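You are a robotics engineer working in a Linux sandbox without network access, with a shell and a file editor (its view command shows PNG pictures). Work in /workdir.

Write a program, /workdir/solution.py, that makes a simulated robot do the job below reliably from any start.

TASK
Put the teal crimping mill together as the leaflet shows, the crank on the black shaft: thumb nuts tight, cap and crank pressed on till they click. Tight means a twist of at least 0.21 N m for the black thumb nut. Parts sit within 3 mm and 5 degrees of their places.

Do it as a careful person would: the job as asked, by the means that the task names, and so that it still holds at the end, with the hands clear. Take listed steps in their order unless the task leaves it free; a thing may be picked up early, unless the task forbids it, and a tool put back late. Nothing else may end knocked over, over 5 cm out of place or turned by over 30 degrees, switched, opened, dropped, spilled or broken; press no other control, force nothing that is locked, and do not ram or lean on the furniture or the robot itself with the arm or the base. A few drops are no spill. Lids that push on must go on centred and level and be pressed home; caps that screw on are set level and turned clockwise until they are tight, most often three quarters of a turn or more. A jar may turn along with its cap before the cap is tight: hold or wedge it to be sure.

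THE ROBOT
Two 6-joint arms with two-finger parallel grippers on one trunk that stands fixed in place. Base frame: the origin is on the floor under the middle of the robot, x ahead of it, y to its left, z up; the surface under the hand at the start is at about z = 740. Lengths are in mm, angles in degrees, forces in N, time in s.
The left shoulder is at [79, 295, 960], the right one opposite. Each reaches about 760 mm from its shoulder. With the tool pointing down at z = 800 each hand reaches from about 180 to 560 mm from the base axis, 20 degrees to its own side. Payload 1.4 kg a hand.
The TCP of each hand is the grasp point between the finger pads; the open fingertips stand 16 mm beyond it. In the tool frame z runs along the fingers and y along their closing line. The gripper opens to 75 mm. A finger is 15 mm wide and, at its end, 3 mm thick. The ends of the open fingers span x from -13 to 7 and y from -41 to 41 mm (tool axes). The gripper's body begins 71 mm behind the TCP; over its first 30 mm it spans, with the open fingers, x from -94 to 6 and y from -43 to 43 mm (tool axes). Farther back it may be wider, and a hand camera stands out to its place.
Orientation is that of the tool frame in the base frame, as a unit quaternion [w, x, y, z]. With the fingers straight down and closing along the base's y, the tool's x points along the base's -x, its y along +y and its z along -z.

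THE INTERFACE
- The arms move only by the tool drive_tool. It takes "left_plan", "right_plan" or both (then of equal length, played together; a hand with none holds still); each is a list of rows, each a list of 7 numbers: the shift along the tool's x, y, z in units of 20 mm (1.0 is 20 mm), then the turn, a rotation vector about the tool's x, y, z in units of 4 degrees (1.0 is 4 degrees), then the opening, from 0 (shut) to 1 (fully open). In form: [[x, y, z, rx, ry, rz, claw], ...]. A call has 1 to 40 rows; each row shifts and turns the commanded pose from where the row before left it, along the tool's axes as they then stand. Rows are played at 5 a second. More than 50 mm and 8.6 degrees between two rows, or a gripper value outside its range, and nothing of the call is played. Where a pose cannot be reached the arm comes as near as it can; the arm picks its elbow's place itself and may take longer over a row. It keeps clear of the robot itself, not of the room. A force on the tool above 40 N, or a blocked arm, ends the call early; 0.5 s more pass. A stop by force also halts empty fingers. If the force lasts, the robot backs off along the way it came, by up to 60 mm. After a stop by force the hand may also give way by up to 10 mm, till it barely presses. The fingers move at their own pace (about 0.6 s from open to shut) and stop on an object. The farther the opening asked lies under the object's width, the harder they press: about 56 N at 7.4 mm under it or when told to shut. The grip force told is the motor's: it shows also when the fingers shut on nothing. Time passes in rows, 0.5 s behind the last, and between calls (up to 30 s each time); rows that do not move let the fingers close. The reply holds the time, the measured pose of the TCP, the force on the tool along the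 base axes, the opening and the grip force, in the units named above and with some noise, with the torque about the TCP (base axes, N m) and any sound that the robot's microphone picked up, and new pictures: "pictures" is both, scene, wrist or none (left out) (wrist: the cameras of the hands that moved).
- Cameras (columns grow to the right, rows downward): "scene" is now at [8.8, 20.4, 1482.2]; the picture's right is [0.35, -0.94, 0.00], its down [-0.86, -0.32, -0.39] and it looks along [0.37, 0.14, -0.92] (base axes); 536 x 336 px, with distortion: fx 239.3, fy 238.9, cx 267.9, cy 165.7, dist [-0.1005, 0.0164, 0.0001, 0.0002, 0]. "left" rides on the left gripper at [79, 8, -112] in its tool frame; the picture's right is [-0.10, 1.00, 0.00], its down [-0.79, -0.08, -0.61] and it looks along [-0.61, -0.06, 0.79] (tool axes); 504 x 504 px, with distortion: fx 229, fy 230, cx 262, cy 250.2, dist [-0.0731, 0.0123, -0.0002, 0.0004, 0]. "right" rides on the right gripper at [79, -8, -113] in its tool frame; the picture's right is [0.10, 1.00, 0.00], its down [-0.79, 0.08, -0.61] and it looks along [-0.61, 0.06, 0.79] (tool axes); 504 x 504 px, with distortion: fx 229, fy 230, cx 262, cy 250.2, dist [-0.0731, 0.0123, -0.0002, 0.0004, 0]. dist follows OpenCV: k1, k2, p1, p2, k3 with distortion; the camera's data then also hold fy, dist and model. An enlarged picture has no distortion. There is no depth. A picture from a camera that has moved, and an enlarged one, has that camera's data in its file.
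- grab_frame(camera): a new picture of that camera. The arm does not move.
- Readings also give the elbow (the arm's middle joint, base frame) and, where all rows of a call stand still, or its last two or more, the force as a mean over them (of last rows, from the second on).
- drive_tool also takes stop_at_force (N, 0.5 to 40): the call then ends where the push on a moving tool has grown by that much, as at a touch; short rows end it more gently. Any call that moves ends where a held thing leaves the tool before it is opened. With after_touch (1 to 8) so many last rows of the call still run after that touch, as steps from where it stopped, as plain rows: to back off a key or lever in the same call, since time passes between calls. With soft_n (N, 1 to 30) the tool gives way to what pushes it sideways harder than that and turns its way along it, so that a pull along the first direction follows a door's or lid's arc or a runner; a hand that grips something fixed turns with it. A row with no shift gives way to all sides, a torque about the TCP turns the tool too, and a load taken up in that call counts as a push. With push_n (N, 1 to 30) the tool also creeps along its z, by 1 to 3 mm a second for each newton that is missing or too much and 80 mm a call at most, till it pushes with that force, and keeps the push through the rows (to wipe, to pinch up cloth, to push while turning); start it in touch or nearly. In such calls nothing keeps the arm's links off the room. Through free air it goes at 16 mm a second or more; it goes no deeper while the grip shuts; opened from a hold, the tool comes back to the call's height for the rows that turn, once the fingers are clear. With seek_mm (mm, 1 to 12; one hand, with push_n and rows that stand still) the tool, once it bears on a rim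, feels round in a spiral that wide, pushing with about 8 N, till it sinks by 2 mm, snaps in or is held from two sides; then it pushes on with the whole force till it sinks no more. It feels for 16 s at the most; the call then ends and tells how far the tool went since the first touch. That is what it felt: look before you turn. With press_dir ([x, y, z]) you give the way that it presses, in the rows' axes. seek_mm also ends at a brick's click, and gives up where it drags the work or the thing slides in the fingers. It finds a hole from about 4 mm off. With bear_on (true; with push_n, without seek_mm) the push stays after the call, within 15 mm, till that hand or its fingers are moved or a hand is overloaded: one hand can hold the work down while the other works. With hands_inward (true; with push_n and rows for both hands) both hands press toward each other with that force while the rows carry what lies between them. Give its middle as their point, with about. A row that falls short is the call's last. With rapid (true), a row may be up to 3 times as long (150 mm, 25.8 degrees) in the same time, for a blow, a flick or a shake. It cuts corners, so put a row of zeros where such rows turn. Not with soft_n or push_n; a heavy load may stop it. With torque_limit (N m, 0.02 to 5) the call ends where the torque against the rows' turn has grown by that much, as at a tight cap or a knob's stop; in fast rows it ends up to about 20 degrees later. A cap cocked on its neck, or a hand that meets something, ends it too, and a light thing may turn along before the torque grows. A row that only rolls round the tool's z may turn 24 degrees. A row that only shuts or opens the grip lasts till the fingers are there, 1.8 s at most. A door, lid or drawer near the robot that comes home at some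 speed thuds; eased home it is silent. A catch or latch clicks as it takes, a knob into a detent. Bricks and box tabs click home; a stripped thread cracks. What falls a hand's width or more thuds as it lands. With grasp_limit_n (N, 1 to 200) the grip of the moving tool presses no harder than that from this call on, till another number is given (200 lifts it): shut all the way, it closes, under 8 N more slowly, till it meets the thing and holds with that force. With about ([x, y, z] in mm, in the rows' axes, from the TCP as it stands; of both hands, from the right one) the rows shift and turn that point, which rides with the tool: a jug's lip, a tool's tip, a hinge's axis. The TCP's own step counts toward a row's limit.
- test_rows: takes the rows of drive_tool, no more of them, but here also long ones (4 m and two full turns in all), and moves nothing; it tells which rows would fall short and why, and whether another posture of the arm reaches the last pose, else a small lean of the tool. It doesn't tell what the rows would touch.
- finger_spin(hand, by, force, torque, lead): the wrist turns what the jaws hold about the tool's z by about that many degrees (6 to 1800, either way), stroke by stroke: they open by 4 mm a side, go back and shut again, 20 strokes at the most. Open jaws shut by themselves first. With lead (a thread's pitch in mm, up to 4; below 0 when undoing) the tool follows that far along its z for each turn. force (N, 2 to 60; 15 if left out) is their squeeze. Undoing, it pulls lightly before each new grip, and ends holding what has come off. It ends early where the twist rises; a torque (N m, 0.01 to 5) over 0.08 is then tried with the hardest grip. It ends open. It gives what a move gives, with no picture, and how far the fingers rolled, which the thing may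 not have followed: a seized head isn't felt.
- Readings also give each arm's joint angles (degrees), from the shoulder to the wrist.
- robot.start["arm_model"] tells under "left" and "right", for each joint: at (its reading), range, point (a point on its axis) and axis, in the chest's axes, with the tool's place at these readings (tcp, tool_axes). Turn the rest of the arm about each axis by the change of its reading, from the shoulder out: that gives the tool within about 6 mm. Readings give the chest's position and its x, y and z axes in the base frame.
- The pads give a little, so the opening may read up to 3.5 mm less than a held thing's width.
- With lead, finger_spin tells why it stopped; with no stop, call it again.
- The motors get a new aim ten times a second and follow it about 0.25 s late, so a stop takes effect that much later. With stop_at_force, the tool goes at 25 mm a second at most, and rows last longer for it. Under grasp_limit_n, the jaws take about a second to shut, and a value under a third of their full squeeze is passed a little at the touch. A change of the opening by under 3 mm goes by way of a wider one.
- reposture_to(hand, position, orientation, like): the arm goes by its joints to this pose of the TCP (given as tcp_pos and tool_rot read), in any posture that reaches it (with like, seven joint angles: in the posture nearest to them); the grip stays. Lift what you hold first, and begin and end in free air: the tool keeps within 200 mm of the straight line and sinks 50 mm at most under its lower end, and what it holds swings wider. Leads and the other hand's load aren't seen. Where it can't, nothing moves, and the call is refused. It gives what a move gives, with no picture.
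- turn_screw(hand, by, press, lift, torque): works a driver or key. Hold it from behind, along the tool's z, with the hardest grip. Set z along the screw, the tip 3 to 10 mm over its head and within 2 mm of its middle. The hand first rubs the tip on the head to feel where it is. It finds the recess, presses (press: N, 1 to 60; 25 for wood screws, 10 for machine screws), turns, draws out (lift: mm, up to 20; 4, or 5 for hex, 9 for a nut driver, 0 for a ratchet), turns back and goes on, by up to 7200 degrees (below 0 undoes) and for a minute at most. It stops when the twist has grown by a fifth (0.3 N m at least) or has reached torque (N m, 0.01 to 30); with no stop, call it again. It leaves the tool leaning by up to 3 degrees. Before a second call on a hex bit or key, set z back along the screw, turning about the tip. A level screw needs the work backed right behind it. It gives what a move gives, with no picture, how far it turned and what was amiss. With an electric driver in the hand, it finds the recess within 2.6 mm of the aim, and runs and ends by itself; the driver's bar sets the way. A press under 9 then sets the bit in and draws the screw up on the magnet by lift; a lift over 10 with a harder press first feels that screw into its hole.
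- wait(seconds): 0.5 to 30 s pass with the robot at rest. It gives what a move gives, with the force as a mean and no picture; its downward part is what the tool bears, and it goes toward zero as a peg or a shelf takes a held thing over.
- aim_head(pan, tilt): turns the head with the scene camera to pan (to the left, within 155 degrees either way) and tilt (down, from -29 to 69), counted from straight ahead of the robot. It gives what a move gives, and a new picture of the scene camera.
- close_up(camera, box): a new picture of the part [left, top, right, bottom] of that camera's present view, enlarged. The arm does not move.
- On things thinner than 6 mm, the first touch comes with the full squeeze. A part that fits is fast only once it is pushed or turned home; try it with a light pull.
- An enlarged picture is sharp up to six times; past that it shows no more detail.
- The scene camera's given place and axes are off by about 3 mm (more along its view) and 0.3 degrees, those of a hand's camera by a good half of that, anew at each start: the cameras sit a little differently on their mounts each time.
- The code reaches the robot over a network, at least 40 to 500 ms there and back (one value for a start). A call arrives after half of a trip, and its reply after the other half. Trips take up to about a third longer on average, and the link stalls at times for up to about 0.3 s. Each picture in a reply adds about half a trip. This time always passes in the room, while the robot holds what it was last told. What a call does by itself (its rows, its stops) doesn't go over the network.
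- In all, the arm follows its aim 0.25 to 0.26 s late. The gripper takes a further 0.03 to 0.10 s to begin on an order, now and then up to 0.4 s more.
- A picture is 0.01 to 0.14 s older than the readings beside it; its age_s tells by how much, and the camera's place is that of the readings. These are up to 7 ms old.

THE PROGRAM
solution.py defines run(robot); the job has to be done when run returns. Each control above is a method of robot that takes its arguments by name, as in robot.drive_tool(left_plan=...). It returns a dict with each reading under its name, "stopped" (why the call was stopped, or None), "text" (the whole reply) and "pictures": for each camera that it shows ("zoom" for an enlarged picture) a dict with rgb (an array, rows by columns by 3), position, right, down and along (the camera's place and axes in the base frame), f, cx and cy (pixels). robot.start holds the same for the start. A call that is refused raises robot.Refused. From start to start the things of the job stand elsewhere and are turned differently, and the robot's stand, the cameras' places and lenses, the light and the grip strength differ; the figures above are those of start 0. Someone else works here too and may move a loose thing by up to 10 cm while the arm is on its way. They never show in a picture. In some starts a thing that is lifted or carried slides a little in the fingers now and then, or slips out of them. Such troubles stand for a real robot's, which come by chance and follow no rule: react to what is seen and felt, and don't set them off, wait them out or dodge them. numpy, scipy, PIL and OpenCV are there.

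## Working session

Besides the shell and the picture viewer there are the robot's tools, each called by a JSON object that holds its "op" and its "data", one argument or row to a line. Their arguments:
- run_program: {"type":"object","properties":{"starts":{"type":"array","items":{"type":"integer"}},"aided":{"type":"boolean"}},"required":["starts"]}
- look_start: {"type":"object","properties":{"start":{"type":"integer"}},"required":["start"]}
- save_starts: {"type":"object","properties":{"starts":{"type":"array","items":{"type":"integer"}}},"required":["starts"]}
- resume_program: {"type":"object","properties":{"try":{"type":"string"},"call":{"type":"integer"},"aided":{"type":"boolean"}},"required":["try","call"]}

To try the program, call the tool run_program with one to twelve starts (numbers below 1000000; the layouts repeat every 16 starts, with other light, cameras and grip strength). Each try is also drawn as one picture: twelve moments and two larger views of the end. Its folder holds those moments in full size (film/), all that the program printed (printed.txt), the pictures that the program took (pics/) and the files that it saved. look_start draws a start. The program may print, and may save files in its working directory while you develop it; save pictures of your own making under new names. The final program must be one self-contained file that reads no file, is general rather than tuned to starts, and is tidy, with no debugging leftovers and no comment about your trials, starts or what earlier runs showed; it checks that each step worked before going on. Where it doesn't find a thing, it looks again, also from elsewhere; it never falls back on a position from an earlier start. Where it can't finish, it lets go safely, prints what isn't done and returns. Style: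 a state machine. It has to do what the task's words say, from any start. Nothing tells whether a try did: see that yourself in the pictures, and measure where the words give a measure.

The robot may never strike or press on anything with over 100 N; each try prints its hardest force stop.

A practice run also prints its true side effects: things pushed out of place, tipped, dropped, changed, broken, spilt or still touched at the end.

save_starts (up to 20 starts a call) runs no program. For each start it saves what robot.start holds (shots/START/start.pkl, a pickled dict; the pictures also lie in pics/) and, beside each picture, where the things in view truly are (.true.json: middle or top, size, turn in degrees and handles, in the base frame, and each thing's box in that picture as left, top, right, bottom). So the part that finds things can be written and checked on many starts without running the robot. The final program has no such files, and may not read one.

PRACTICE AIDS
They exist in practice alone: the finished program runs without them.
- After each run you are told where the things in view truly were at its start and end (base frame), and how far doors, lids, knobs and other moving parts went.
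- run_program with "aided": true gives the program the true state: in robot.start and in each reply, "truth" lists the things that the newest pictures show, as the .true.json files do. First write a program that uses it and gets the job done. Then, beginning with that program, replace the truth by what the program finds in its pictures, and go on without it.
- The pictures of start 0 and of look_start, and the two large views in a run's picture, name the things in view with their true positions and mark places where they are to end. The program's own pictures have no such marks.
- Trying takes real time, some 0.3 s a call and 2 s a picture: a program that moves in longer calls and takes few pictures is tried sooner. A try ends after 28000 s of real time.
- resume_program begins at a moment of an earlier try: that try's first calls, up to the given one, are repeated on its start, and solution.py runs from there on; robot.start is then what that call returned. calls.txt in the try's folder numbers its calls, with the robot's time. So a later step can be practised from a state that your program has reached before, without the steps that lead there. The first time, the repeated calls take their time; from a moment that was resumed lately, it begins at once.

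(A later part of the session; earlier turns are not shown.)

```bash
cd /workdir; cat dev/src/d_parts.py dev/src/e_survey.py
```

```text
# ------------------------------------------------------------------- parts

ROLLER_Y, POST_Y = 15.0, 64.0
BASE_TOP, POST_TOP, STUD_TOP, BRIDGE_TOP = 16.3, 88.0, 107.5, 96.0


class Kind:
    """A kind of part: its solids, the ways it can rest on the bench and its symmetry about z."""

    def __init__(self, name, paint, solids, rests, symmetry=0, radius=10.0):
        self.name, self.paint, self.solids, self.symmetry, self.radius = name, paint, solids, symmetry, radius
        eyes = [np.array([x, y, 500.0]) for x, y in ((500, 0), (0, 500))]
        self.points = np.vstack([solid.edges(eye)[:, :3] for solid in solids for eye in eyes])
        self.middle = self.mark = (self.points.min(0) + self.points.max(0)) / 2
        self.size = np.linalg.norm(self.points - self.middle, axis=1).max()
        self.rests = [self.resting(turn(*rest)) for rest in rests]

    def resting(self, pose):
        """The pose shifted to lie on the plane z = 0 with its middle over the origin."""
        return shift(*-apply(pose, self.middle)[:2], -apply(pose, self.points)[:, 2].min()) @ pose

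    def lowest(self, pose):
        return apply(pose, self.points)[:, 2].min()

    def squared(self, pose):
        """A round part's pose, spun about its axis so that its x axis is level."""
        if self.symmetry or abs(pose[2, 2]) > 0.95:
            return pose
        return pose @ turn(z=-math.degrees(math.atan2(pose[2, 0], pose[2, 1])))

    def yaws(self, rest, step):
        """The turns about the vertical that make this rest look different."""
        period = self.symmetry if abs(rest[2, 2]) > 0.99 else 360
        return np.arange(0, max(period, 1), step)


def bored(paint, radius, height, at=(0, 0)):
    return [Bore(paint, radius, height, at), Bore(paint, radius, 0, at, facing=-1)]


def roller(paint, length):
    return [Drum("grey", 14.2, 18, 78, slack=0.3), Drum(paint, 3.9, 0, 18, rims=(True, False)),
            Drum(paint, 3.9, 78, length - 4, rims=(True, False)),
            Drum(paint, 3.9, length - 4, length, top=2, rims=(False, True))]


UPRIGHT, FLIPPED, LYING = (0, 0, 0), (180, 0, 0), (90, 0, 0)
MILL = Kind("base", "teal", [
    Block("teal", (-40, -85, 0), (40, 85, BASE_TOP), trim=3), Block("teal", (-13, -105, 0), (13, 105, 3)),
    *(solid for side in (-1, 1) for solid in (
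        Bore("teal", 7.5, BASE_TOP, (0, side * ROLLER_Y)), Drum("grey", 8.9, BASE_TOP, POST_TOP, (0, side * POST_Y)),
        Drum("grey", 3.9, POST_TOP, STUD_TOP, (0, side * POST_Y))))], [UPRIGHT], 180, 45)
BUSH = Kind("brass bush", "brass", [
    Drum("brass", 11, 8, 17.45), Drum("brass", 11, 17.45, 18, top=10.45, rims=(False, True)),
    Drum("brass", 7.1, 0, 8, rims=(True, False)), *bored("brass", 4.3, 18)], [UPRIGHT, FLIPPED, LYING])
SILVER = Kind("silver shafted roller", "grey", roller("grey", 112), [LYING], radius=16)
BLACK = Kind("black shafted roller", "black", roller("black", 121), [UPRIGHT, LYING], radius=9)
BLACK.rests[0], BLACK.mark = shift(z=8), np.array([0, 0, 100.0])
BRIDGE = Kind("bridge bar", "teal", [
    Block("teal", (-16, -79, 0), (16, 79, 8)),
    *(rim for y in (-POST_Y, -ROLLER_Y, ROLLER_Y, POST_Y) for rim in bored("teal", 4.65, 8, (0, y)))],
    [UPRIGHT, UPRIGHT], 180, 45)
BRIDGE.rests[0] = shift(z=18)
NUT = Kind("thumb nut", "black", [Drum("black", 13.3, 5.5, 16, slack=0.6), Drum("black", 8, 0, 5.5, rims=(True, False)),
                                  *bored("black", 4.2, 16)], [UPRIGHT, FLIPPED, LYING], radius=13)
GEAR = Kind("gear", "grey", [Drum("grey", 13.5, 0, 5, slack=1.0), Drum("grey", 8.5, 5, 16), *bored("grey", 4.2, 16)],
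            [UPRIGHT, FLIPPED, (118, 0, 0)], radius=13)
CAP = Kind("shaft cap", "red", [Drum("red", 8, 0, 12.2), Bore("red", 4.2, 0, facing=-1)],
           [UPRIGHT, FLIPPED, LYING], radius=8)
CRANK = Kind("crank", "red", [
    Drum("red", 9, 0, 18, rims=(True, False)), Block("red", (-8, -7.7, 18), (52, 7.7, 23), trim=2, slack=0.4),
    Drum("brown", 6.1, 23, 33, (44, 0), top=9, rims=(False, False), slack=0.3),
    Drum("brown", 9.1, 33, 48, (44, 0), top=8.3, rims=(False, True), slack=0.5), Bore("red", 4.3, 0, facing=-1)],
    [LYING, (-90, 0, 0)], 360, 22)


class Part:
    """One part: where it is believed to be, and how well that is known."""

    def __init__(self, kind, pose=None):
        self.kind, self.pose, self.fitted = kind, pose, False

    @property
    def body(self):
        return self.kind.solids, self.pose

    @property
    def middle(self):
        return apply(self.pose, self.kind.middle)


# ------------------------------------------------------------------ survey

WORK_AREA = np.array([[x, y, BENCH] for x in (150, 690) for y in (-480, 480)])
BENCH_COLOUR = np.array([190.0, 182.0, 155.0])


def stitch(tiles):
    """One large picture from enlarged pictures of the same view."""
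    focal = min(tile["f"] for tile in tiles)
    spans = np.array([(np.array([[1, 1], tile["rgb"].shape[1::-1]]) - 1 - [tile["cx"], tile["cy"]]) * focal / tile["f"]
                      for tile in tiles])
    low = spans[:, 0].min(0) + 14
    width, height = (spans[:, 1].max(0) - 14 - low).astype(int)
    rgb = np.zeros((height, width, 3), np.uint8)
    for tile, span in zip(tiles, spans):
        warp = np.c_[np.eye(2) * focal / tile["f"], span[0] - low]
        cv2.warpAffine(tile["rgb"], warp, (width, height), rgb, cv2.INTER_LINEAR, cv2.BORDER_TRANSPARENT)
    return {**tiles[0], "rgb": rgb, "f": focal, "cx": -low[0], "cy": -low[1]}


def disc(radius):
    return cv2.getStructuringElement(cv2.MORPH_ELLIPSE, (2 * radius + 1, 2 * radius + 1))


def likeness(view, kind, fit, others):
    """How much the picture looks like this kind of part at the fitted pose, from 0 to 1."""
    outline, still = Outline(view, kind.solids, fit.pose, others), np.zeros((1, 6))
    if outline.count < 25:
        return 0.0
    edges = outline.scores(view, still, max(1.5, 0.5 * np.median(outline.scale)))[0]
    return math.sqrt(fit.support * edges) * (0.4 + 0.6 * filled(view, kind.solids, fit.pose, still)[0])


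def best_fit(view, kind, poses, prior, others, keep=3):
    """The best fit among guesses of a part's pose, as (likeness, pose)."""
    random, ranked = np.random.default_rng(1), []
    for pose in poses:
        outline = Outline(view, kind.solids, pose, others)
        if outline.count >= 12:
            steps = random.standard_normal((300, prior.shape[1])) @ prior.T
            reach = max(1.5, (1 + kind.radius / 15) * np.median(outline.scale))
            scores = outline.scores(view, steps, reach) + 0.6 * filled(view, kind.solids, pose, steps)
            ranked.append((scores.max(), nudged(pose, steps[scores.argmax()])))
    fits = [align([view], kind.solids, pose, prior * 0.5, others, tries=600)
            for _, pose in sorted(ranked, key=lambda entry: -entry[0])[:keep]]
    return max(((likeness(view, kind, fit, others), fit.pose) for fit in fits),
               key=lambda entry: entry[0], default=(0.0, None))


class Survey:
    """The bench as the head camera sees it: where the parts are, what is free and what else stands there."""

    CELL = 4.0

    def __init__(self, picture):
        self.view = view = View(picture)
        middle = view.rgb[view.size[1] // 5:-view.size[1] // 5, view.size[0] // 4:-view.size[0] // 4]
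        view.rgb *= BENCH_COLOUR / np.median(middle.reshape(-1, 3), 0)
        self.rgb = rgb = cv2.GaussianBlur(view.rgb, (0, 0), 1.2)
        edges = sum(contrast(np.roll(rgb, 2, axis), np.roll(rgb, -2, axis)) ** 2 for axis in (0, 1)) ** 0.5
        self.edges = edges
        shade = rgb.sum(-1) / BENCH_COLOUR.sum()
        tint = np.linalg.norm(rgb / (shade[..., None] + 0.01) - BENCH_COLOUR, axis=-1)
        plain = cv2.morphologyEx(np.uint8((edges < 0.3) & (tint < 22) & (shade > 0.4)), cv2.MORPH_OPEN, disc(5))
        _, labels, stats, _ = cv2.connectedComponentsWithStats(plain, connectivity=4)
        self.bare = view.bare = np.float32(labels == 1 + stats[1:, cv2.CC_STAT_AREA].argmax())
        dark = np.uint8((shade < 0.6) & (labels == 0) & (paint_map(rgb, "teal") < 0.9))
        _, bands = cv2.connectedComponents(cv2.morphologyEx(dark, cv2.MORPH_OPEN, np.ones((9, 201))))
        view.masked = cv2.dilate(np.uint8(np.isin(bands, bands[-1]) & (bands > 0)), disc(2)) > 0
        self.inland = cv2.distanceTransform(np.uint8(1 - self.bare), cv2.DIST_L2, 3)

    def ground(self, pixel, height):
        view = self.view
        ray = view.pose[:3, :3] @ np.r_[(pixel - view.centre) / view.focal, 1]
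        return view.eye + ray * (height - view.eye[2]) / ray[2]

    def covered(self, bodies, border):
        """The pixels that show any of the bodies."""
        mask = np.zeros(self.bare.shape, np.uint8)
        for solids, pose in bodies:
            for solid in solids:
                points = solid.edges(apply(inverse(pose), self.view.eye))[:, :3]
                if len(points):
                    cv2.fillConvexPoly(mask, cv2.convexHull(np.int32(self.view.project(apply(pose, points)))), 1)
        return cv2.dilate(mask, disc(border)) > 0

    def seeds(self, kind, others, count):
        evidence = paint_map(self.rgb, kind.paint) * (1 - self.bare) * ~self.covered(others, 3)
        if kind.paint == "grey":
            evidence = evidence * self.edges * (1 - paint_map(self.rgb, "wood"))
        evidence = np.float32(evidence * ~self.view.masked)
        blobs = cv2.GaussianBlur(evidence, (0, 0), 0.9 * kind.radius)
        blobs -= cv2.GaussianBlur(evidence, (0, 0), 2.2 * kind.radius)
        rows, columns = np.nonzero((blobs >= cv2.dilate(blobs, np.ones((15, 15)))) & (blobs > 0.01))
        order = np.argsort(-(blobs / (1 + (self.inland / (15 + 1.5 * kind.radius)) ** 4))[rows, columns])[:count]
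        return np.c_[columns, rows][order]

    def stands_free(self, kind, pose, others):
        """Loose parts lie on the open bench; a match in the midst of other things counts for less."""
        whole = 0.3 + 0.7 * self.view.shows(apply(pose, kind.points)).mean()
        if kind in (MILL, BRIDGE, BLACK):
            return whole
        ring = self.covered([(kind.solids, pose)], 22) & ~self.covered([(kind.solids, pose), *others], 9)
        ring &= ~self.view.masked
        inside = self.rgb[self.covered([(kind.solids, pose)], 1)]
        gaudy = paint_map(inside, "brass").sum() / (1 + len(inside)) if kind.paint == "grey" else 0
        free = 0.6 + 0.4 * ramp(self.bare[ring].sum() / (1 + ring.sum()), 0.25, 0.7)
        return whole * free * ramp(gaudy, 0.15, 0.02)

    def set_down(self, kind, pose, rests):
        """The pose levelled like the nearest rest and slid along the line of sight to that rest's height."""
        rest = max(rests, key=lambda rest: rest[2, :3] @ pose[2, :3])
        level = turn(z=rotvec(pose @ inverse(rest))[2]) @ rest
        middle, height = apply(pose, kind.middle), BENCH + apply(rest, kind.middle)[2]
        pixel = self.view.project(middle)
        if kind is CRANK and self.wooden(pixel) > 0.2:
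            height += 8
        return shift(*(self.ground(pixel, height) - apply(level, kind.middle))) @ level

    def wooden(self, pixel):
        column, row = np.clip(pixel, 40, self.view.size - 40).astype(int)
        return paint_map(self.rgb[row - 40:row + 40, column - 40:column + 40], "wood").mean()

    def find(self, kind, others, rests):
        """Fits of this kind of part, the best first, as (score, pose)."""
        found, large = [], kind.radius > 15
        prior = spread(9, 9, 2, 0.5, 0.5, 7) if large else spread(3.5, 3.5, 1, 0.5, 0.5, 7)
        if kind is CRANK:
            prior = spread(8, 8, 5, 3, 3, 8)
        for pixel in self.seeds(kind, others, 3 if kind.paint == "teal" else 6):
            poses = [shift(z=BENCH) @ turn(z=yaw) @ rest for rest in rests for yaw in kind.yaws(rest, 20)]
            marks = [apply(pose, kind.mark) for pose in poses]
            poses = [shift(*(self.ground(pixel, mark[2]) - mark)) @ pose for pose, mark in zip(poses, marks)]
            score, pose = best_fit(self.view, kind, poses, prior, others)
            if pose is not None:
                found.append((score * self.stands_free(kind, pose, others), self.set_down(kind, pose, rests)))
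        return sorted(found, key=lambda entry: -entry[0])
```

```bash
cd /workdir; cat dev/src/f_arm.py
```

```text
# -------------------------------------------------------------------- hand

FULL_OPENING, TIP = 75.0, 15.0


def finger_edge(z):
    """Tool x of the sloped side of a finger at this depth."""
    return np.interp(z, (-52, -40, -20, 0, TIP), (-94, -65, -41, -20, -6))


def finger_thickness(z):
    return np.interp(z, (-60, -40, -12, TIP), (25, 20, 7, 3))


def hand_points(opening):
    """Points on the fingers, the gripper's body, its motor and its camera, in the tool frame."""
    points = [(x, side * (opening / 2 + y), z) for z in (TIP, 9, 2, -6, -15, -25, -36, -48)
              for x in np.linspace(finger_edge(z), 6.5, int(2 + (6.5 - finger_edge(z)) / (8 if z > -20 else 20)))
              for y in (0, finger_thickness(z)) for side in (-1, 1)]
    half = max(43, opening / 2 + 25)
    points += [(x, y, -60) for x in np.linspace(-94, 6, 8) for y in (-half, -half / 2, 0, half / 2, half)]
    points += [(x, y, -101) for x in (-94, -44, 6) for y in (-43, 43)]
    points += [point for z in (-135, -170) for point in circle((-44, 0, z), 33, 6)[:, :3]]
    points += [(79 + x, y, -114 + z) for x in (-14, 14) for y in (-21, 0, 21) for z in (-16, 14)]
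    return np.array(points + [(25, 0, -118), (48, 0, -116)], float)


def hand_screens(opening):
    """The fingers and the gripper's body as solids that hide things from the hand's camera."""
    fingers = [Convex([(1, 0, 0), (0, 0, 1), (0, 0, -1), (0, -side, 0), (0, side, flare), (-0.71, 0, 0.71)],
                      [7.5, end, 66, 0.3 - opening / 2, opening / 2 + thick, 16])
               for side in (-1, 1) for flare, end, thick in ((0.2, TIP + 1, 7), (0.5, 0, 1))]
    return fingers + [Block("black", (-94, -45, -130), (8, 45, -64))]


def finger_wires(opening):
    wires, z = [], 14.76
    for side in (-1, 1):
        inner, outer = side * (opening / 2 - 0.33), side * opening / 2
        corner = (-6.1, inner, z - 1)
        wires += [Wire("black", (6.5, outer + side * 6.44, -8), (6.5, outer + side * 2.76, z - 2), (0, side, 0), 14),
                  Wire("black", (6.5, inner + side * 2, z), (6.5, inner + side * 0.3, z), (0, 0, 1), 4),
                  Wire("black", (5, inner, z), corner, (0, -side, 1), 10),
                  Wire("black", corner, (-27.3, inner, -15), (-1, 0, 1), 14)]
    return wires


class Trouble(Exception):
    """A step did not go as it should."""


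class Link:
    """The robot, with its latest readings and the sounds heard since they were last cleared."""

    def __init__(self, robot):
        self.robot, self.reading, self.heard = robot, robot.start, ""

    def call(self, control, **arguments):
        try:
            reply = getattr(self.robot, control)(**arguments)
        except self.robot.Refused as refusal:
            raise Trouble(f"{control} was refused: {refusal}") from refusal
        if "left_tcp_pos" in reply:
            self.reading = reply
        self.heard += reply["text"]
        return reply

    def close_up(self, camera, view, points):
        """An enlarged picture of what the camera's view shows of these points."""
        pixels = view.project(points)
        box = np.r_[np.maximum(pixels.min(0), 0), np.minimum(pixels.max(0), view.size)]
        if min(box[2:] - box[:2]) < 8:
            raise Trouble("the thing to be looked at is out of view")
        return self.call("close_up", camera=camera, box=box.tolist())["pictures"]["zoom"]


class Arm:
    """One arm. Poses are true ones; a filter learns from pictures how far the readings are off."""

    LOCAL = np.array([2.2, 2.2, 2.2, 0.4, 0.4, 0.5])
    STIFFNESS = np.radians([80, 80, 80, 8, 8, 10]) * 1000
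    PLAY = np.array([0.13, 0.36, 0.24, 0.27, 0.06, 0.2])

    def __init__(self, link, name):
        start = link.robot.start
        self.link, self.name = link, name
        chest = frame(nearest_rotation(np.array(start["chest axes"]).T), start["chest position"])
        self.kin = Kinematics(start["arm_model"][name], chest)
        self.error = np.zeros(15)
        self.doubt = np.diag(np.r_[np.full(6, 2.5), np.full(3, 8.0), self.LOCAL] ** 2)
        self.mount, self.lens = np.zeros(3), start["pictures"][name]
        self.take_reading()
        self.lens_pose = inverse(self.read) @ View(self.lens).pose
        self.aim, self.opening, self.astray = self.read, self.width, True
        self.sag, self.play, self.led, self.load = np.zeros(6), np.zeros(6), self.angles, np.zeros(3)
        self.part, self.grip, self.depth_bias = None, None, 0.0
        self.calibrated = False

    def value(self, key):
        return np.array(self.link.reading[f"{self.name}_{key}"], float)

    def take_reading(self):
        self.read = frame(Rotation.from_quat(np.roll(self.value("tool_rot"), -1)).as_matrix(), self.value("tcp_pos"))

    @property
    def width(self):
        return float(self.value("width"))

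    @property
    def angles(self):
        q, told = self.kin.solve(self.read)[0], self.value("joint angles")[Kinematics.JOINTS]
        return q if np.abs(q - told).max() < 3 else told

    @property
    def pose(self):
        return self.placed(self.angles)

    def placed(self, q):
        return nudged(shift(*self.error[6:9]) @ self.kin.forward(q + self.error[:6]), self.error[9:])

    def solve(self, poses):
        """The joint readings at which the tool truly has these poses, and the elbow and wrist points."""
        poses = shift(*-self.error[6:9] - self.error[9:12]) @ poses
        poses[..., :3, :3] = rotation(-self.error[12:]) @ poses[..., :3, :3]
        q, elbow, knuckle = self.kin.solve(poses)
        return q - self.error[:6], elbow, knuckle

    def drift(self, before):
        """Let the local part of the error fade with the way that the joints have gone."""
        way = np.linalg.norm(self.angles - before)
        keep = math.exp(-way / 40 - 0.04 * min(way, 1))
        fade = np.r_[np.ones(9), np.full(6, keep)]
        self.error *= fade
        self.doubt = self.doubt * np.outer(fade, fade) + np.diag(np.r_[np.zeros(9), (1 - keep ** 2) * self.LOCAL ** 2])

    def rows(self, aims):
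        rows, last = [], self.aim
        for aim in aims:
            step = inverse(last) @ aim
            rows.append([*(step[:3, 3] / 20), *(rotvec(step) / 4), float(np.clip(self.opening / FULL_OPENING, 0, 1))])
            last = aim
        return rows

    def command(self, control, **arguments):
        """Call a control that moves this arm in a way of its own."""
        before = self.angles
        reply = self.link.call(control, **arguments)
        self.take_reading()
        self.aim, self.astray = self.read, True
        self.drift(before)
        return reply

    def drive(self, aims, **options):
        """Play commanded poses; gives why they were stopped, or None."""
        astray = self.astray
        for first in range(0, len(aims), 40):
            batch = aims[first:first + 40]
            reply = self.command("drive_tool", **{self.name + "_plan": self.rows(batch)}, **options)
            if reply["stopped"] or "push_n" in options:
                return reply["stopped"]
            self.aim, self.astray = batch[-1], astray
        return None

    def glide(self, knots, force=None):
        """Pass through joint angles, leading each joint by its sag, its friction and the force to be put on."""
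        aims, first, last = [], self.angles, self.angles
        load = np.zeros(3) if force is None else np.array(force, float)
        for index, q in enumerate(knots):
            tool, axes, points = self.kin.chain(q)
            push = self.load + (load - self.load) * min(1, (index + 1) / min(3, len(knots)))
            led = q + np.cross(axes, tool[:3, 3] - points) @ push / self.STIFFNESS
            self.play = np.clip(self.play + (led - (self.led if index or self.load.any() else last)) / 0.12, -1, 1)
            last, self.led = q, led
            aims += steps(aims[-1] if aims else self.aim, self.kin.forward(led + self.sag + self.PLAY * self.play), 45, 8)
        self.load, stopped = load, self.drive(aims)
        if stopped:
            raise Trouble(f"the {self.name} hand was stopped: {stopped}")
        if force is None:
            self.sag += (last - self.angles) * (1 if self.astray or np.abs(last - first).max() > 8 else 0.6)
            self.astray = False

    def line(self, *poses, pace=8.0, force=None):
        """Move along straight lines through poses, by pace millimetres a row; without a force, in free air."""
        way = [self.pose]
        for pose in poses:
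            way += steps(way[-1], pose, pace, min(7, pace))
        knots = self.solve(np.array(way[1:]))[0]
        if self.kin.margin(knots).min() < -3:
            raise Trouble(f"the {self.name} arm does not reach there")
        self.glide(knots, force)

    def settle(self, pose, within=1.0, tries=3):
        """Move to a pose in free air and work off what the soft joints leave over."""
        for _ in range(tries):
            if np.linalg.norm(difference(pose, self.pose)) > within:
                self.line(pose)

    def set_opening(self, opening, **options):
        self.opening = opening
        self.drive([self.aim], **options)

    def view(self, picture):
        """A hand picture with the camera where it truly is."""
        view = View(picture)
        self.read = view.pose @ inverse(self.lens_pose)
        return self.attach(view)

    @property
    def camera(self):
        return shift(*-self.mount) @ self.lens_pose

    def attach(self, view):
        view.pose, view.screens = self.pose @ self.camera, [(hand_screens(self.width), self.pose)]
        return view

    def look(self, centre=None, radius=0.0):
        """A new picture, enlarged to the ball of this radius where a centre is given."""
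        if centre is None:
            return self.view(self.link.call("grab_frame", camera=self.name)["pictures"][self.name])
        lens = View(self.lens)
        lens.pose = self.pose @ self.camera
        ball = centre + radius * np.r_[lens.pose[:3, :2].T, -lens.pose[:3, :2].T]
        return self.view(self.link.close_up(self.name, lens, ball))

    def sway(self, point):
        """How the error terms move the things that the camera sees at this point."""
        tool, axes, points = self.kin.chain(self.angles + self.error[:6])
        motion = np.c_[np.r_[np.radians(np.cross(axes, tool[:3, 3] - points)).T, axes.T], np.eye(6, 3), np.eye(6)]
        motion[:3] += np.radians(np.cross(motion[3:].T, point - tool[:3, 3])).T
        return -motion

    def prior(self, pose, own):
        """Prior for seeing a body whose pose has the prior own."""
        sway = self.sway(pose[:3, 3])
        return np.linalg.cholesky(sway @ self.doubt @ sway.T + own @ own.T)

    def learn(self, views, fit, pose, own):
        """Share out a fit's offset between the hand's error and the body's pose; gives the body's pose."""
        sway, before = self.sway(pose[:3, 3]), self.pose
        both = sway @ self.doubt @ sway.T + own @ own.T
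        share = np.linalg.solve(both, difference(fit.pose, pose))
        cross = self.doubt @ sway.T
        self.error += cross @ share
        self.doubt -= cross @ fit.information @ np.linalg.solve(np.eye(6) + both @ fit.information, cross.T)
        self.doubt = (self.doubt + self.doubt.T) / 2
        pose = nudged(pose, own @ own.T @ share)
        correction = pose @ inverse(fit.pose)
        self.error[9:] += difference(correction @ before, self.pose)
        for view in views:
            view.pose = correction @ view.pose
            view.screens = [(solids, correction @ place) for solids, place in view.screens]
        return pose

    def fit_fingers(self):
        """Find where the camera sits on the hand from the outline of the open fingers."""
        view, tool = self.look(apply(self.pose, (0, 0, 8)), self.width / 2 + 14), self.pose
        view.screens = []
        fit = align([view], finger_wires(self.width), tool, spread(1.7, 1.7, 1.7, 0.1, 0.1, 0.1), tries=600)
        if fit.support > 0.6:
            self.mount += apply(inverse(tool), fit.pose[:3, 3])
        return fit.support > 0.6
```

```bash
cd /workdir; cat dev/src/g_plan.py
```

```text
# ---------------------------------------------------------------- planning

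APPROACH, RELEASE, STANDOFF = 16.0, 8.0, 32.0
UPRIGHT_WRIST = 12.0


class Room:
    """What the hands have to keep clear of."""

    CELL, CORNER, SIZE = 4.0, np.array([140.0, -660.0]), (170, 330)
    LOW, TALL = 27.0, 170.0

    def __init__(self, parts):
        self.parts, self.mill = parts, Part(MILL)
        self.low = self.tall = self.open = None

    def bodies(self, *skip):
        return [part.body for part in (self.mill, *self.parts) if part.pose is not None and part not in skip]

    def chart(self, survey):
        """Map what stands on the bench besides the parts: wooden holders are low, the rest counts as tall."""
        cells = np.stack(np.meshgrid(*map(np.arange, self.SIZE), indexing="ij"), -1) * self.CELL + self.CORNER
        pixels = survey.view.project(np.dstack([cells, np.full(self.SIZE, BENCH)])).astype(np.float32)
        known = survey.covered(self.bodies(), 7)
        things = (survey.bare == 0) & ~known & ~survey.view.masked
        wood = things & (paint_map(survey.rgb, "wood") > 0.5)
        wood = cv2.morphologyEx(np.uint8(wood), cv2.MORPH_OPEN, disc(3))
        holders = cv2.dilate(cv2.morphologyEx(wood, cv2.MORPH_OPEN, disc(12)), disc(5)) > 0
        tall = cv2.morphologyEx(np.uint8(things & ~holders), cv2.MORPH_OPEN, disc(14))
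        bare, wood, tall = (cv2.remap(np.uint8(mask), pixels, None, cv2.INTER_NEAREST, borderMode=mode)
                            for mask, mode in ((survey.bare, cv2.BORDER_CONSTANT), (wood, cv2.BORDER_CONSTANT),
                                               (tall, cv2.BORDER_REPLICATE)))
        front = np.flatnonzero(bare.any(1))[0] + 3
        wood[:front] = tall[:front] = 0
        self.low, self.tall, self.open = (
            self.CELL * (cv2.distanceTransform(1 - mask, cv2.DIST_L2, 3) - cv2.distanceTransform(mask, cv2.DIST_L2, 3))
            for mask in (wood, tall, 1 - bare))

    def lookup(self, chart, points):
        index = np.clip(np.rint((points[..., :2] - self.CORNER) / self.CELL).astype(int), 0, np.array(self.SIZE) - 1)
        return chart[index[..., 0], index[..., 1]]

    def clutter_gap(self, points):
        height = points[..., 2] - BENCH
        return np.minimum(np.maximum(self.lookup(self.low, points), height - self.LOW),
                          np.maximum(self.lookup(self.tall, points) + 0.2 * height, height - self.TALL))

    @staticmethod
    def trunk_gap(points):
        x, y, z = points[..., 0], np.abs(points[..., 1]), points[..., 2]
        return np.maximum(np.minimum(np.maximum(x - 162, z - 852), np.maximum(x - 122, z - 884)), y - 420)

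    def gap(self, points, skip):
        """Distance from points to the bench, the robot's trunk, the mill and the parts."""
        gap = np.minimum(points[..., 2] - BENCH, self.trunk_gap(points))
        for solids, pose in self.bodies(*skip):
            near = np.linalg.norm(points - pose[:3, 3], axis=-1) < (75 if solids in SMALL else 170)
            if near.any():
                gap[near] = np.minimum(gap[near], body_gap(solids, apply(inverse(pose), points[near])))
        return gap

    def measure(self, arm, poses, points, skip):
        """Joint margins of tool poses, and the gaps that the hand and forearm leave to things and to clutter."""
        q, elbow, knuckle = arm.solve(poses)
        spots = np.einsum("nij,kj->nki", poses[:, :3, :3], points) + poses[:, None, :3, 3]
        limb = np.nan_to_num(np.stack([knuckle + (elbow - knuckle) * k for k in (0, 0.25, 0.5)], 1))
        spots, girth = np.concatenate([spots, limb], 1), np.r_[np.zeros(len(points)), 36, 32, 32]
        return arm.kin.margin(q), self.gap(spots, skip) - girth, self.clutter_gap(spots) - girth

    def cost(self, arm, poses, opening, skip):
        """How awkward each tool pose is; infinite where it is out of reach or touches something."""
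        cost = np.full(len(poses), np.inf)
        reached = arm.kin.margin(arm.solve(poses)[0]) > 3
        if reached.any():
            points = hand_points(opening)
            margin, gap, clutter = self.measure(arm, poses[reached], points, skip)
            lever = np.r_[np.hypot(points[:, 0], points[:, 2] - TIP), 200, 200, 200]
            slack, clutter = ((value - 0.7 - 0.04 * lever) / (3 + 0.1 * lever) for value in (gap, clutter))
            slack, clutter = slack.min(1), np.maximum(1 - clutter, 0) * (0.3 + lever / 100)
            cost[reached] = (2 * ramp(margin, 14, 3) ** 2 + np.where(slack < 0, np.inf, ramp(slack, 1, 0) ** 2)
                             + clutter.max(1) + 3 * clutter.mean(1))
        return cost

    def blindness(self, cameras, spot, skip):
        """For each camera pose, the cost of things that stand in its line of sight to a spot."""
        rays = spot + unit(cameras[:, None, :3, 3] - spot) * np.arange(28, 130, 8)[:, None]
        return 3 * ramp(self.gap(rays, skip).min(1), 8, 0)

    def route(self, arm, goal):
        """Joint angles along a free way for the hand and what it holds, or None."""
        points, ends = hand_points(max(arm.width, arm.opening)), np.array([arm.pose, goal])
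        if arm.part:
            points = np.vstack([points, apply(arm.grip, arm.part.kind.points[::4])])

        def gaps(poses):
            _, gap, clutter = self.measure(arm, poses, points, [arm.part])
            return np.minimum(gap, clutter + 5).min(1)

        def spare(a, b):
            poses = np.array([arm.placed(q) for q in between(a, b, 4)])
            from_ends = np.linalg.norm(poses[:, None, :3, 3] - ends[:, :3, 3], axis=-1)
            return (gaps(poses) - np.minimum((end_gaps - 3 + 0.12 * from_ends).min(1), 22)).min()

        end_gaps, knots, exits = gaps(ends), arm.solve(ends)[0], []
        if np.isnan(knots).any():
            return None
        for end, knot in zip(ends, knots):
            inward = unit(arm.kin.base[:2] - end[:2, 3])
            vias = np.array([shift(*back, rise) @ end for rise in (0, 40, 80, 130, 190)
                             for back in ((0, 0), 70 * inward, (-70, 0), 150 * inward)])
            vias = np.clip(arm.solve(vias)[0], arm.kin.low + 2, arm.kin.high - 2)
            exits.append([(q, spare(knot, q)) for q in vias if arm.kin.margin(q) > 0])
        pairs = [(np.abs(np.diff([knots[0], a, b, knots[1]], axis=0))[:, :4].max(1).sum() - 30 * min(c, d, 0), a, b,
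                  min(c, d)) for a, c in exits[0] for b, d in exits[1]]
        best, way = -6, None
        for _, a, b, outer in sorted(pairs, key=lambda pair: pair[0])[:150]:
            least = min(outer, spare(a, b)) if outer > best else outer
            if least > best:
                best, way = least, np.vstack([between(knots[0], a, 1), between(a, b, 1), between(b, knots[1], 1)])
            if best > -1:
                break
        return way


def between(a, b, step):
    return np.linspace(a, b, int(np.abs(b - a).max() / step) + 2)[1:]


def body_gap(solids, points):
    return np.min([solid.distance(points) for solid in solids], 0)


SMALL = [kind.solids for kind in (BUSH, NUT, GEAR, CAP)]


class Grasp:
    """The tool's pose in the frame of a part, the part's width there and how much the grasp is disliked."""

    def __init__(self, pose, width, cost):
        self.pose, self.width, self.cost = pose, width, cost


def pinch(point, lean, width, depth, floor=None, spin=0.0, cost=0.0):
    """A grasp at a point on an upright axis, depth beyond the TCP, with the fingertips kept above a floor."""
    pose = tool_pose(point, spin, lean) @ shift(-lean / 15 if abs(lean) < 45 else 0, 0, -depth)
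    if floor is not None and abs(lean) < 90:
        pose = shift(z=max(0, floor - apply(pose, [(6.5, 0, TIP), (-6, 0, TIP)])[:, 2].min())) @ pose
    return Grasp(pose, width, cost + min(abs(lean - UPRIGHT_WRIST) / 30, 1.5) ** 2 * 0.6)


def grasps(kind):
    """The ways to hold a kind of part; those of round parts may be spun about the part's axis."""
    steep, flat = (12, 0, 22, 32, 44, -12, -25), (-60, -48, 60, 90, -90)
    if kind in (SILVER, BLACK):
        top = kind.points[:, 2].max()
        ways = [pinch((0, 0, top - 14), lean, 7.8, 0) for lean in steep]
        ways += [pinch((0, 0, z), lean, 28.4, 6, cost=z / 200) for lean in (*flat, 68) for z in (45, 62)]
        ways += [pinch((0, 0, 50), lean, 28.4, 11, cost=1.5) for lean in (90, -90, 70, -70, 115, -115)]
    elif kind is BRIDGE:
        ways = [pinch((0, 0, 4), lean, 32, 7, floor, spin, cost) for lean in steep for spin in (90, -90)
                for floor, cost in ((-2.5, 0), (2, 1))]
    elif kind is CRANK:
        ways = [pinch((x, 0, z), lean, 18, depth, spin=spin, cost=abs(lean) / 90) for x, z in ((0, 9), (44, 37))
                for lean, depth in ((60, 11.5), (75, 10.5), (90, 9.5), (-60, 11.5), (-75, 10.5), (-90, 9.5), (110, 11))
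                for spin in (90, -90)]
        ways += [Grasp(shift(x, 0, 20.5) @ turn(x=side) @ pinch((0, 0, 0), lean, 5, 9, -5.5, spin).pose, 5,
                       1 + (lean / 45) ** 2)
                 for side in (90, -90) for x, spin in ((21, 180), (25, 0)) for lean in (0, 20, 35, -20)]
    else:
        z, width, floor = {BUSH: (13, 22, 9.3), NUT: (10, 27, 3), GEAR: (10.5, 17, 6.5), CAP: (6, 16, 2.2)}[kind]
        ways = [pinch((0, 0, z), lean, width, 9, floor) for lean in (*steep, *flat)]
    return [way for way in ways if all(
        body_gap(kind.solids, apply(way.pose, hand_points(way.width + extra))).min() > -0.3 for extra in (2, APPROACH))]


class Reach:
    """For a part at one of some poses: the best tool pose of each hand and grasp, and its cost."""

    def __init__(self, room, arms, part, poses, ways, rise, placing, extra=None):
        spins = [turn(z=spin) for spin in (range(0, 360, 10) if part.kind.symmetry == 0 else [0])]
        stands = np.array([pose @ spin for pose in poses for spin in spins])
        extra = np.repeat(np.zeros(len(poses)) if extra is None else extra, len(spins))
        self.cost = np.full((len(arms), len(ways)), np.inf)
        self.stand = np.zeros((len(arms), len(ways), 4, 4))
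        for i, arm in enumerate(arms):
            for j, way in enumerate(ways):
                tools, opening = stands @ way.pose, way.width + (RELEASE if placing else APPROACH)
                cost = extra + room.cost(arm, tools, opening, [part])
                for other in (tools @ shift(z=-STANDOFF), shift(z=rise) @ tools):
                    good = np.isfinite(cost)
                    if good.any():
                        cost[good] += 0.3 * room.cost(arm, other[good], opening, [part])
                cost += room.blindness(tools @ arm.lens_pose, apply(stands[0], part.kind.middle), [part])
                self.cost[i, j], self.stand[i, j] = cost.min(), stands[cost.argmin()]
```

```bash
cd /workdir; cat dev/src/h_job.py; cat dev/exp_tilt.py
```

```text
# --------------------------------------------------------------------- job

class Step:
    """One part to fit: its seat in the mill's frame and how far it slides on from above."""

    def __init__(self, kind, y, z, slide):
        self.kind, self.seat, self.slide = kind, shift(0, y, z), slide
        self.name = kind.name + (" (left)" if y > 0 else " (right)" if y < 0 else "")


STEPS = [Step(BUSH, ROLLER_Y, 8.3, 8), Step(BUSH, -ROLLER_Y, 8.3, 8),
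         Step(SILVER, ROLLER_Y, 8.3, 18), Step(BLACK, -ROLLER_Y, 8.3, 18), Step(BRIDGE, 0, POST_TOP, 41.5),
         Step(NUT, POST_Y, BRIDGE_TOP, 11.5), Step(NUT, -POST_Y, BRIDGE_TOP, 11.5),
         Step(GEAR, ROLLER_Y, BRIDGE_TOP, 24.5), Step(GEAR, -ROLLER_Y, BRIDGE_TOP, 33.5),
         Step(CAP, ROLLER_Y, 112, 8.5), Step(CRANK, -ROLLER_Y, 112, 17.5)]
SEARCH_ORDER = [BRIDGE, NUT, BLACK, CRANK, BUSH, CAP, SILVER, GEAR]
PROBES = np.array([(0, 0)] * 3 + [0.55 * math.sqrt(k) * np.array([math.cos(2.4 * k), math.sin(2.4 * k)])
                                  for k in range(2, 18)])
EXACT = spread(0.05, 0.05, 0.05, 0.01, 0.01, 0.01)


class Move:
    """A planned carry of a part by one arm, from the stand at which it is grasped to the one where it is put."""

    def __init__(self, part, arm, way, source, target, final):
        self.part, self.arm, self.way, self.source, self.target, self.final = part, arm, way, source, target, final


def levelled(kind, pose, stand):
    """The stand, spun like the pose where the part is round."""
    if kind.symmetry:
        return stand
    return stand @ turn(z=rotvec(inverse(stand) @ pose)[2])


class Job:
    """The state machine; each state returns the next one."""

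    def __init__(self, robot):
        self.link = Link(robot)
        self.arms = [Arm(self.link, name) for name in ("left", "right")]
        self.room = Room([Part(step.kind) for step in STEPS])
        self.ways = {kind: grasps(kind) for kind in SEARCH_ORDER}
        self.todo, self.done, self.move, self.troubles = list(STEPS), [], None, 0

    @property
    def step(self):
        return self.todo[0]

    @property
    def seat(self):
        return self.room.mill.pose @ self.step.seat

    # ---- moving about

    @staticmethod
    def park_pose(arm):
        return tool_pose((200, 520 * arm.kin.side, 1020))

    def travel(self, arm, goal):
        """Go to a pose by a free way; the other arm is parked first."""
        for other in self.arms:
            if other is not arm and np.linalg.norm((other.pose - self.park_pose(other))[:3, 3]) > 60:
                self.follow(other, self.park_pose(other))
        self.follow(arm, goal)

    def follow(self, arm, goal):
        way = self.room.route(arm, goal)
        if way is None:
            raise Trouble(f"no free way for the {arm.name} hand")
        knots, last, poses = [], arm.read, [arm.kin.forward(q) for q in way]
        for index, q in enumerate(way):
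            ahead = difference(poses[min(index + 1, len(way) - 1)], last)
            pace = min(38, 12 + min(index, len(way) - index))
            if index == len(way) - 1 or np.linalg.norm(ahead[:3]) > pace or np.linalg.norm(ahead[3:]) > pace / 5.2:
                knots.append(q)
                last = poses[index]
        arm.glide(knots)
        arm.settle(goal, 4, 2)

    def park(self):
        plans = {}
        for arm in self.arms:
            step = difference(self.park_pose(arm), arm.read)
            aims = [nudged(arm.aim, step * (k + 1) / 16) for k in range(16)]
            plans[arm.name + "_plan"], arm.aim = arm.rows(aims), aims[-1]
        self.link.call("drive_tool", **plans)
        for arm in self.arms:
            arm.take_reading()

    # ---- looking

    def head_survey(self, pan=0, tilt=60):
        view = View(self.link.call("aim_head", pan=pan, tilt=tilt)["pictures"]["scene"])
        local = apply(inverse(view.pose), WORK_AREA)
        rays = local[:, :2] / local[:, 2:]
        low, size = rays.min(0), np.ptp(rays, axis=0) / (3, 2)
        edge = np.array([(a, b) for a in (-0.03, 0.5, 1.03) for b in (-0.03, 0.5, 1.03)])
        tiles = [apply(view.pose, 500 * np.c_[low + size * (edge + cell), np.ones(9)]) for cell in np.ndindex(3, 2)]
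        return Survey(stitch([self.link.close_up("scene", view, tile) for tile in tiles]))

    def assembly(self):
        return MILL.solids + [Moved(solid, step.seat[:3, 3]) for step in self.done if step.kind is not CRANK
                              for solid in step.kind.solids]

    def sight_mill(self, arm, views, tries=1200):
        """Correct the hand's pose by pictures of the mill."""
        pose, fitted = self.room.mill.pose, [part for part in self.room.parts if part.fitted]
        if arm.part:
            arm.part.pose = arm.pose @ arm.grip
        others, fits = self.room.bodies(self.room.mill, *fitted), []
        for width in (1, 2.5):
            if not fits or fits[0].support < 0.55:
                prior = width * arm.prior(pose, EXACT)
                fits.append(align(views, self.assembly(), pose, prior, others, int(tries * width)))
        fit = max(fits, key=lambda fit: fit.support)
        if fit.support < 0.42 or fit.count < 40:
            raise Trouble(f"the {arm.name} hand's camera does not make out the mill")
        arm.learn(views, fit, pose, EXACT)

    def sight_grip(self, arm, views):
        """Measure how the held part sits in the fingers; a small tilt of a small part cannot be told."""
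        kind, tool, views = arm.part.kind, arm.pose, [arm.attach(view) for view in views]
        pose = tool @ arm.grip
        bias = arm.depth_bias * unit(pose[:3, 3] - views[0].eye)
        seen, fits = shift(*-bias) @ pose, []
        for sigmas in ((2.5, 0.7, 2.5, 0.2, 0.2, 0.2), (4, 0.7, 4, 1.2, 6, 1.5)):
            prior = np.kron(np.eye(2), tool[:3, :3]) @ spread(*sigmas)
            prior[:3] += np.radians(np.cross(prior[3:].T, seen[:3, 3] - apply(tool, (0, 0, 8)))).T
            fits.append(align(views, kind.solids, seen, prior, self.room.bodies(arm.part), 1500))
        tilted = np.linalg.norm(difference(fits[1].pose, seen)[3:]) > 45 / kind.size
        fit = fits[int(fits[1].support > fits[0].support + (-0.03 if tilted else 0.15))]
        if fit.support < 0.45:
            raise Trouble(f"the {kind.name} is not seen in the fingers")
        arm.part.pose = shift(*bias) @ fit.pose
        arm.grip = inverse(tool) @ arm.part.pose

    def sight_both(self, arm):
        """Look at the held part and at the mill; gives the line of sight to the part's foot."""
        kind, pose = arm.part.kind, arm.pose @ arm.grip
        views = [arm.look(), arm.look(apply(pose, (0, 0, 8)), 30)]
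        self.sight_mill(arm, views)
        self.sight_grip(arm, views if kind.size > 30 else views[::-1])
        return unit(arm.part.pose[:3, 3] - views[0].eye)

    def sight_part(self, arm, part):
        """Look at a loose part from close by and correct its pose and the hand's."""
        kind, pose = part.kind, part.pose
        own = spread(4, 4, 3, 2.5, 2.5, 4) if kind is CRANK else spread(4, 4, 0.5, 0.3, 0.3, 3)
        view, others = arm.look(apply(pose, kind.middle), kind.size + 22), self.room.bodies(part)
        guesses = [pose]
        if kind in (SILVER, BLACK) and abs(pose[2, 2]) < 0.5:
            guesses.append(pose @ shift(z=48) @ turn(y=180) @ shift(z=-48))
        fits = [align([view], kind.solids, guess, arm.prior(guess, own), others, 2500) for guess in guesses]
        scores = [likeness(view, kind, fit, others) for fit in fits]
        best = int(np.argmax(scores))
        if scores[best] < 0.35:
            return False
        part.pose = arm.learn([view], fits[best], guesses[best], own)
        return True

    def calibrate(self, arm):
        """Learn the arm's errors from its fingers and from two views of the mill."""
        mill = self.room.mill.pose
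        bearing = heading(mill[:2, 3] - arm.kin.base[:2])
        for yaw, tilt, back, height in ((bearing * 0.3, 10, 85, 190), (bearing * 1.3, 25, 40, 150)):
            spot = mill[:3, 3] + turn(z=bearing)[:3, :3] @ (-back, 0, height)
            while arm.kin.margin(arm.solve(tool_pose(spot, yaw, tilt))[0]) < 8:
                spot -= turn(z=bearing)[:3, :3] @ (10, 0, 0)
            self.travel(arm, tool_pose(spot, yaw, tilt))
            arm.calibrated = arm.calibrated or arm.fit_fingers()
            self.sight_mill(arm, [arm.look()], 5000)

    # ---- states

    def survey(self):
        self.park()
        survey = self.head_survey()
        score, pose = survey.find(MILL, [], MILL.rests)[0]
        if score < 0.35:
            raise Trouble("the base is not seen")
        self.room.mill.pose = shift(*pose[:2, 3], BENCH) @ turn(z=(heading(pose[:2, 0]) + 90) % 180 - 90)
        for kind in SEARCH_ORDER:
            missing = [part for part in self.room.parts if part.kind is kind]
            for score, pose in survey.find(kind, self.room.bodies(), kind.rests if kind is CRANK else kind.rests[:1]):
                taken = [part.middle for part in self.room.parts if part.pose is not None]
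                if missing and score > 0.3 and all(np.linalg.norm(apply(pose, kind.middle) - m) > 15 for m in taken):
                    missing.pop().pose = pose
        self.room.chart(survey)
        return self.plan

    def seats(self):
        """The poses in which the part of this step may go on, and what each costs."""
        if self.step.kind is CRANK:
            return [self.seat @ turn(z=yaw - 90) for yaw in range(0, 360, 15)], [0] + [2] * 23
        return [self.seat @ turn(z=yaw) for yaw in ((0, 180) if self.step.kind is BRIDGE else (0,))], None

    def plan(self):
        if not self.todo:
            return None
        kind = self.step.kind
        ways, (seats, extra) = self.ways[kind], self.seats()
        options = []
        for part in self.room.parts:
            if part.kind is kind and not part.fitted and part.pose is not None:
                source = Reach(self.room, self.arms, part, [kind.squared(part.pose)], ways, 30, False)
                target = Reach(self.room, self.arms, part, seats, ways, self.step.slide + 8, True, extra)
                cost = source.cost + target.cost + [way.cost for way in ways]
                i, j = np.unravel_index(cost.argmin(), cost.shape)
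                options.append((cost[i, j], Move(part, self.arms[i], ways[j], source.stand[i, j], target.stand[i, j], True)))
        cost, self.move = min(options, key=lambda option: option[0])
        if not np.isfinite(cost):
            raise Trouble("no way")
        if not self.move.arm.calibrated:
            self.calibrate(self.move.arm)
        return self.approach

    def approach(self):
        move, arm, part = self.move, self.move.arm, self.move.part
        grasp = inverse(part.pose) @ move.source @ move.way.pose
        arm.opening = move.way.width + APPROACH
        self.travel(arm, part.pose @ grasp @ shift(z=-STANDOFF))
        for _ in range(3):
            if not self.sight_part(arm, part):
                raise Trouble("not seen")
            hover = part.pose @ grasp @ shift(z=-STANDOFF)
            if np.linalg.norm(difference(hover, arm.pose)) < 5:
                break
            arm.settle(hover, 1.5)
        arm.line(part.pose @ grasp @ shift(z=-14), pace=6)
        arm.line(part.pose @ grasp, pace=4)
        arm.settle(part.pose @ grasp, 1.5, 2)
        return self.grasp

    def grasp(self):
        move, arm, part = self.move, self.move.arm, self.move.part
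        arm.set_opening(0)
        if not -4.5 < arm.width - move.way.width < 2.5:
            raise Trouble(f"the fingers missed the {part.kind.name}")
        arm.part, arm.grip = part, inverse(arm.pose) @ part.pose
        arm.grip[1, 3] -= apply(arm.grip, apply(inverse(part.pose) @ move.source @ move.way.pose, (0, 0, 8)))[1]
        arm.depth_bias, arm.astray = 0.0, True
        arm.line(shift(z=30) @ arm.pose, pace=6)
        self.sight_grip(arm, [arm.look(apply(arm.pose @ arm.grip, part.kind.middle), part.kind.size + 10)])
        return self.carry

    def holding_pose(self, arm, stand):
        """The tool pose that brings the held part to a stand."""
        kind = arm.part.kind
        return levelled(kind, stand @ self.move.way.pose @ arm.grip, stand) @ inverse(arm.grip)

    def carry(self):
        move, arm = self.move, self.move.arm
        aside = self.room.mill.pose[:3, 1] * (-11 if arm.part.kind is BLACK else 0)
        self.travel(arm, self.holding_pose(arm, shift(*aside[:2], self.step.slide + 14) @ move.target))
        return self.line_up

    def offset(self):
        """The step from its target to where the held part is."""
        held = self.move.arm.pose @ self.move.arm.grip
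        return difference(held, levelled(self.move.part.kind, held, self.move.target))

    def above(self, height, aside=(0, 0)):
        """The tool pose that holds the part so far above its target."""
        arm = self.move.arm
        stand = levelled(arm.part.kind, arm.pose @ arm.grip, self.move.target)
        return shift(*aside, height) @ stand @ inverse(arm.grip)

    def line_up(self):
        arm, slide = self.move.arm, self.step.slide
        for _ in range(3):
            self.sight_both(arm)
            far = np.linalg.norm(self.offset() * [1, 1, 0, 2, 2, 1]) > 6
            arm.line(self.above(slide + 10), pace=4)
            if not far:
                break
        arm.line(self.above(slide + 4), pace=3)
        return self.insert

    def insert(self):
        arm, slide = self.move.arm, self.step.slide
        aside, way, misses = np.zeros(2), [], 0
        while misses < len(PROBES):
            depth = max(min(self.offset()[2], slide) - 10, -4)
            arm.line(*way, self.above(depth, aside), pace=2, free=False)
            way = []
            if 0 < depth and self.offset()[2] < depth + 5:
                continue
            if misses % 3 == 0 or self.offset()[2] < slide - 3:
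                sight = self.sight_both(arm)
                rise = slide - self.offset()[2]
                if abs(rise) < 3 and arm.part.kind.size < 70:
                    arm.depth_bias += rise / sight[2]
                    arm.grip = inverse(arm.pose) @ shift(*sight * rise / sight[2]) @ arm.pose @ arm.grip
            miss = self.offset()
            say('      miss', miss, 'bias', arm.depth_bias)
            if miss[2] < 2.5:
                return self.release
            aside += 0.7 * (PROBES[max(misses - 1, 0)] - miss[:2]) + PROBES[misses] - PROBES[max(misses - 1, 0)]
            way = [self.above(miss[2] + 2, miss[:2]), self.above(miss[2] + 6, aside)]
            misses += 1
        raise Trouble(f"the {arm.part.kind.name} does not go into its place")

    def release(self):
        move, arm = self.move, self.move.arm
        arm.line(arm.pose, free=False)
        arm.set_opening(move.way.width + RELEASE)
        arm.part, arm.astray = None, True
        arm.line(arm.pose @ shift(z=-STANDOFF), pace=5)
        move.part.pose, move.part.fitted = move.target, True
        self.done.append(self.todo.pop(0))
        return self.plan

    def run(self, state=None):
        state = state or self.survey
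        while state:
            state = state()


def run(robot):
    Job(robot).run()
def experiment(job):
    _J[0]=job;move,arm=job.move,job.move.arm;rng=np.random.default_rng(0);arm.load=np.zeros(3);arm.led=arm.angles
    def tr(): return [ (t['centre'],t['tilt']) for t in _R if 'bush' in t['name'] and t['centre'][2]>752]
    u=unit(-arm.pose[:3,0]*[1,1,0]);v=np.cross(UP,u);base=job.above(0)@arm.grip
    def P(phi,s,h,a):
        piv=base[:3,3]+u*7
        return shift(*(u*s+[*a,h]))@shift(*piv)@turn(*(v*phi))@shift(*-piv)@base@inverse(arm.grip)
    def st(tag):
        o=job.offset();phi=o[3:]@v;say('R',tag,np.array([o[:3]@u,o[:3]@v,o[2]-7*np.sin(np.radians(phi)),phi,o[3:]@u]))
    for k in range(4):
        a=rng.normal(size=2)*.4
        arm.line(P(12,-2,18,a),pace=4);arm.line(P(12,-2,13,a),pace=2)
        job.sight_both(arm);arm.line(P(12,-2,10.5,a),pace=2);st('hover')
        arm.line(P(12,-2,7,a),pace=1,force=(0,0,0));st('land')
        arm.line(P(12,-2,6.5,a),P(12,-2,6.5,a),P(12,-2,6.5,a),pace=1,force=-3*UP);st('down')
        arm.line(P(12,0,6.5,a),pace=.5,force=-3*UP+1.0*u);st('fwd')
        for phi in (8,4,0,-3):
            arm.line(P(phi,0,6.5,a),pace=1,force=-3*UP+1.0*u);st(f'phi{phi}')
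        arm.line(P(0,0,0,a),pace=1,force=-3*UP);st('end')
        job.sight_both(arm);say('RESULT',k,a,job.offset(),tr())
        arm.line(job.above(13,job.offset()[:2]),pace=3,force=(0,0,0))
```

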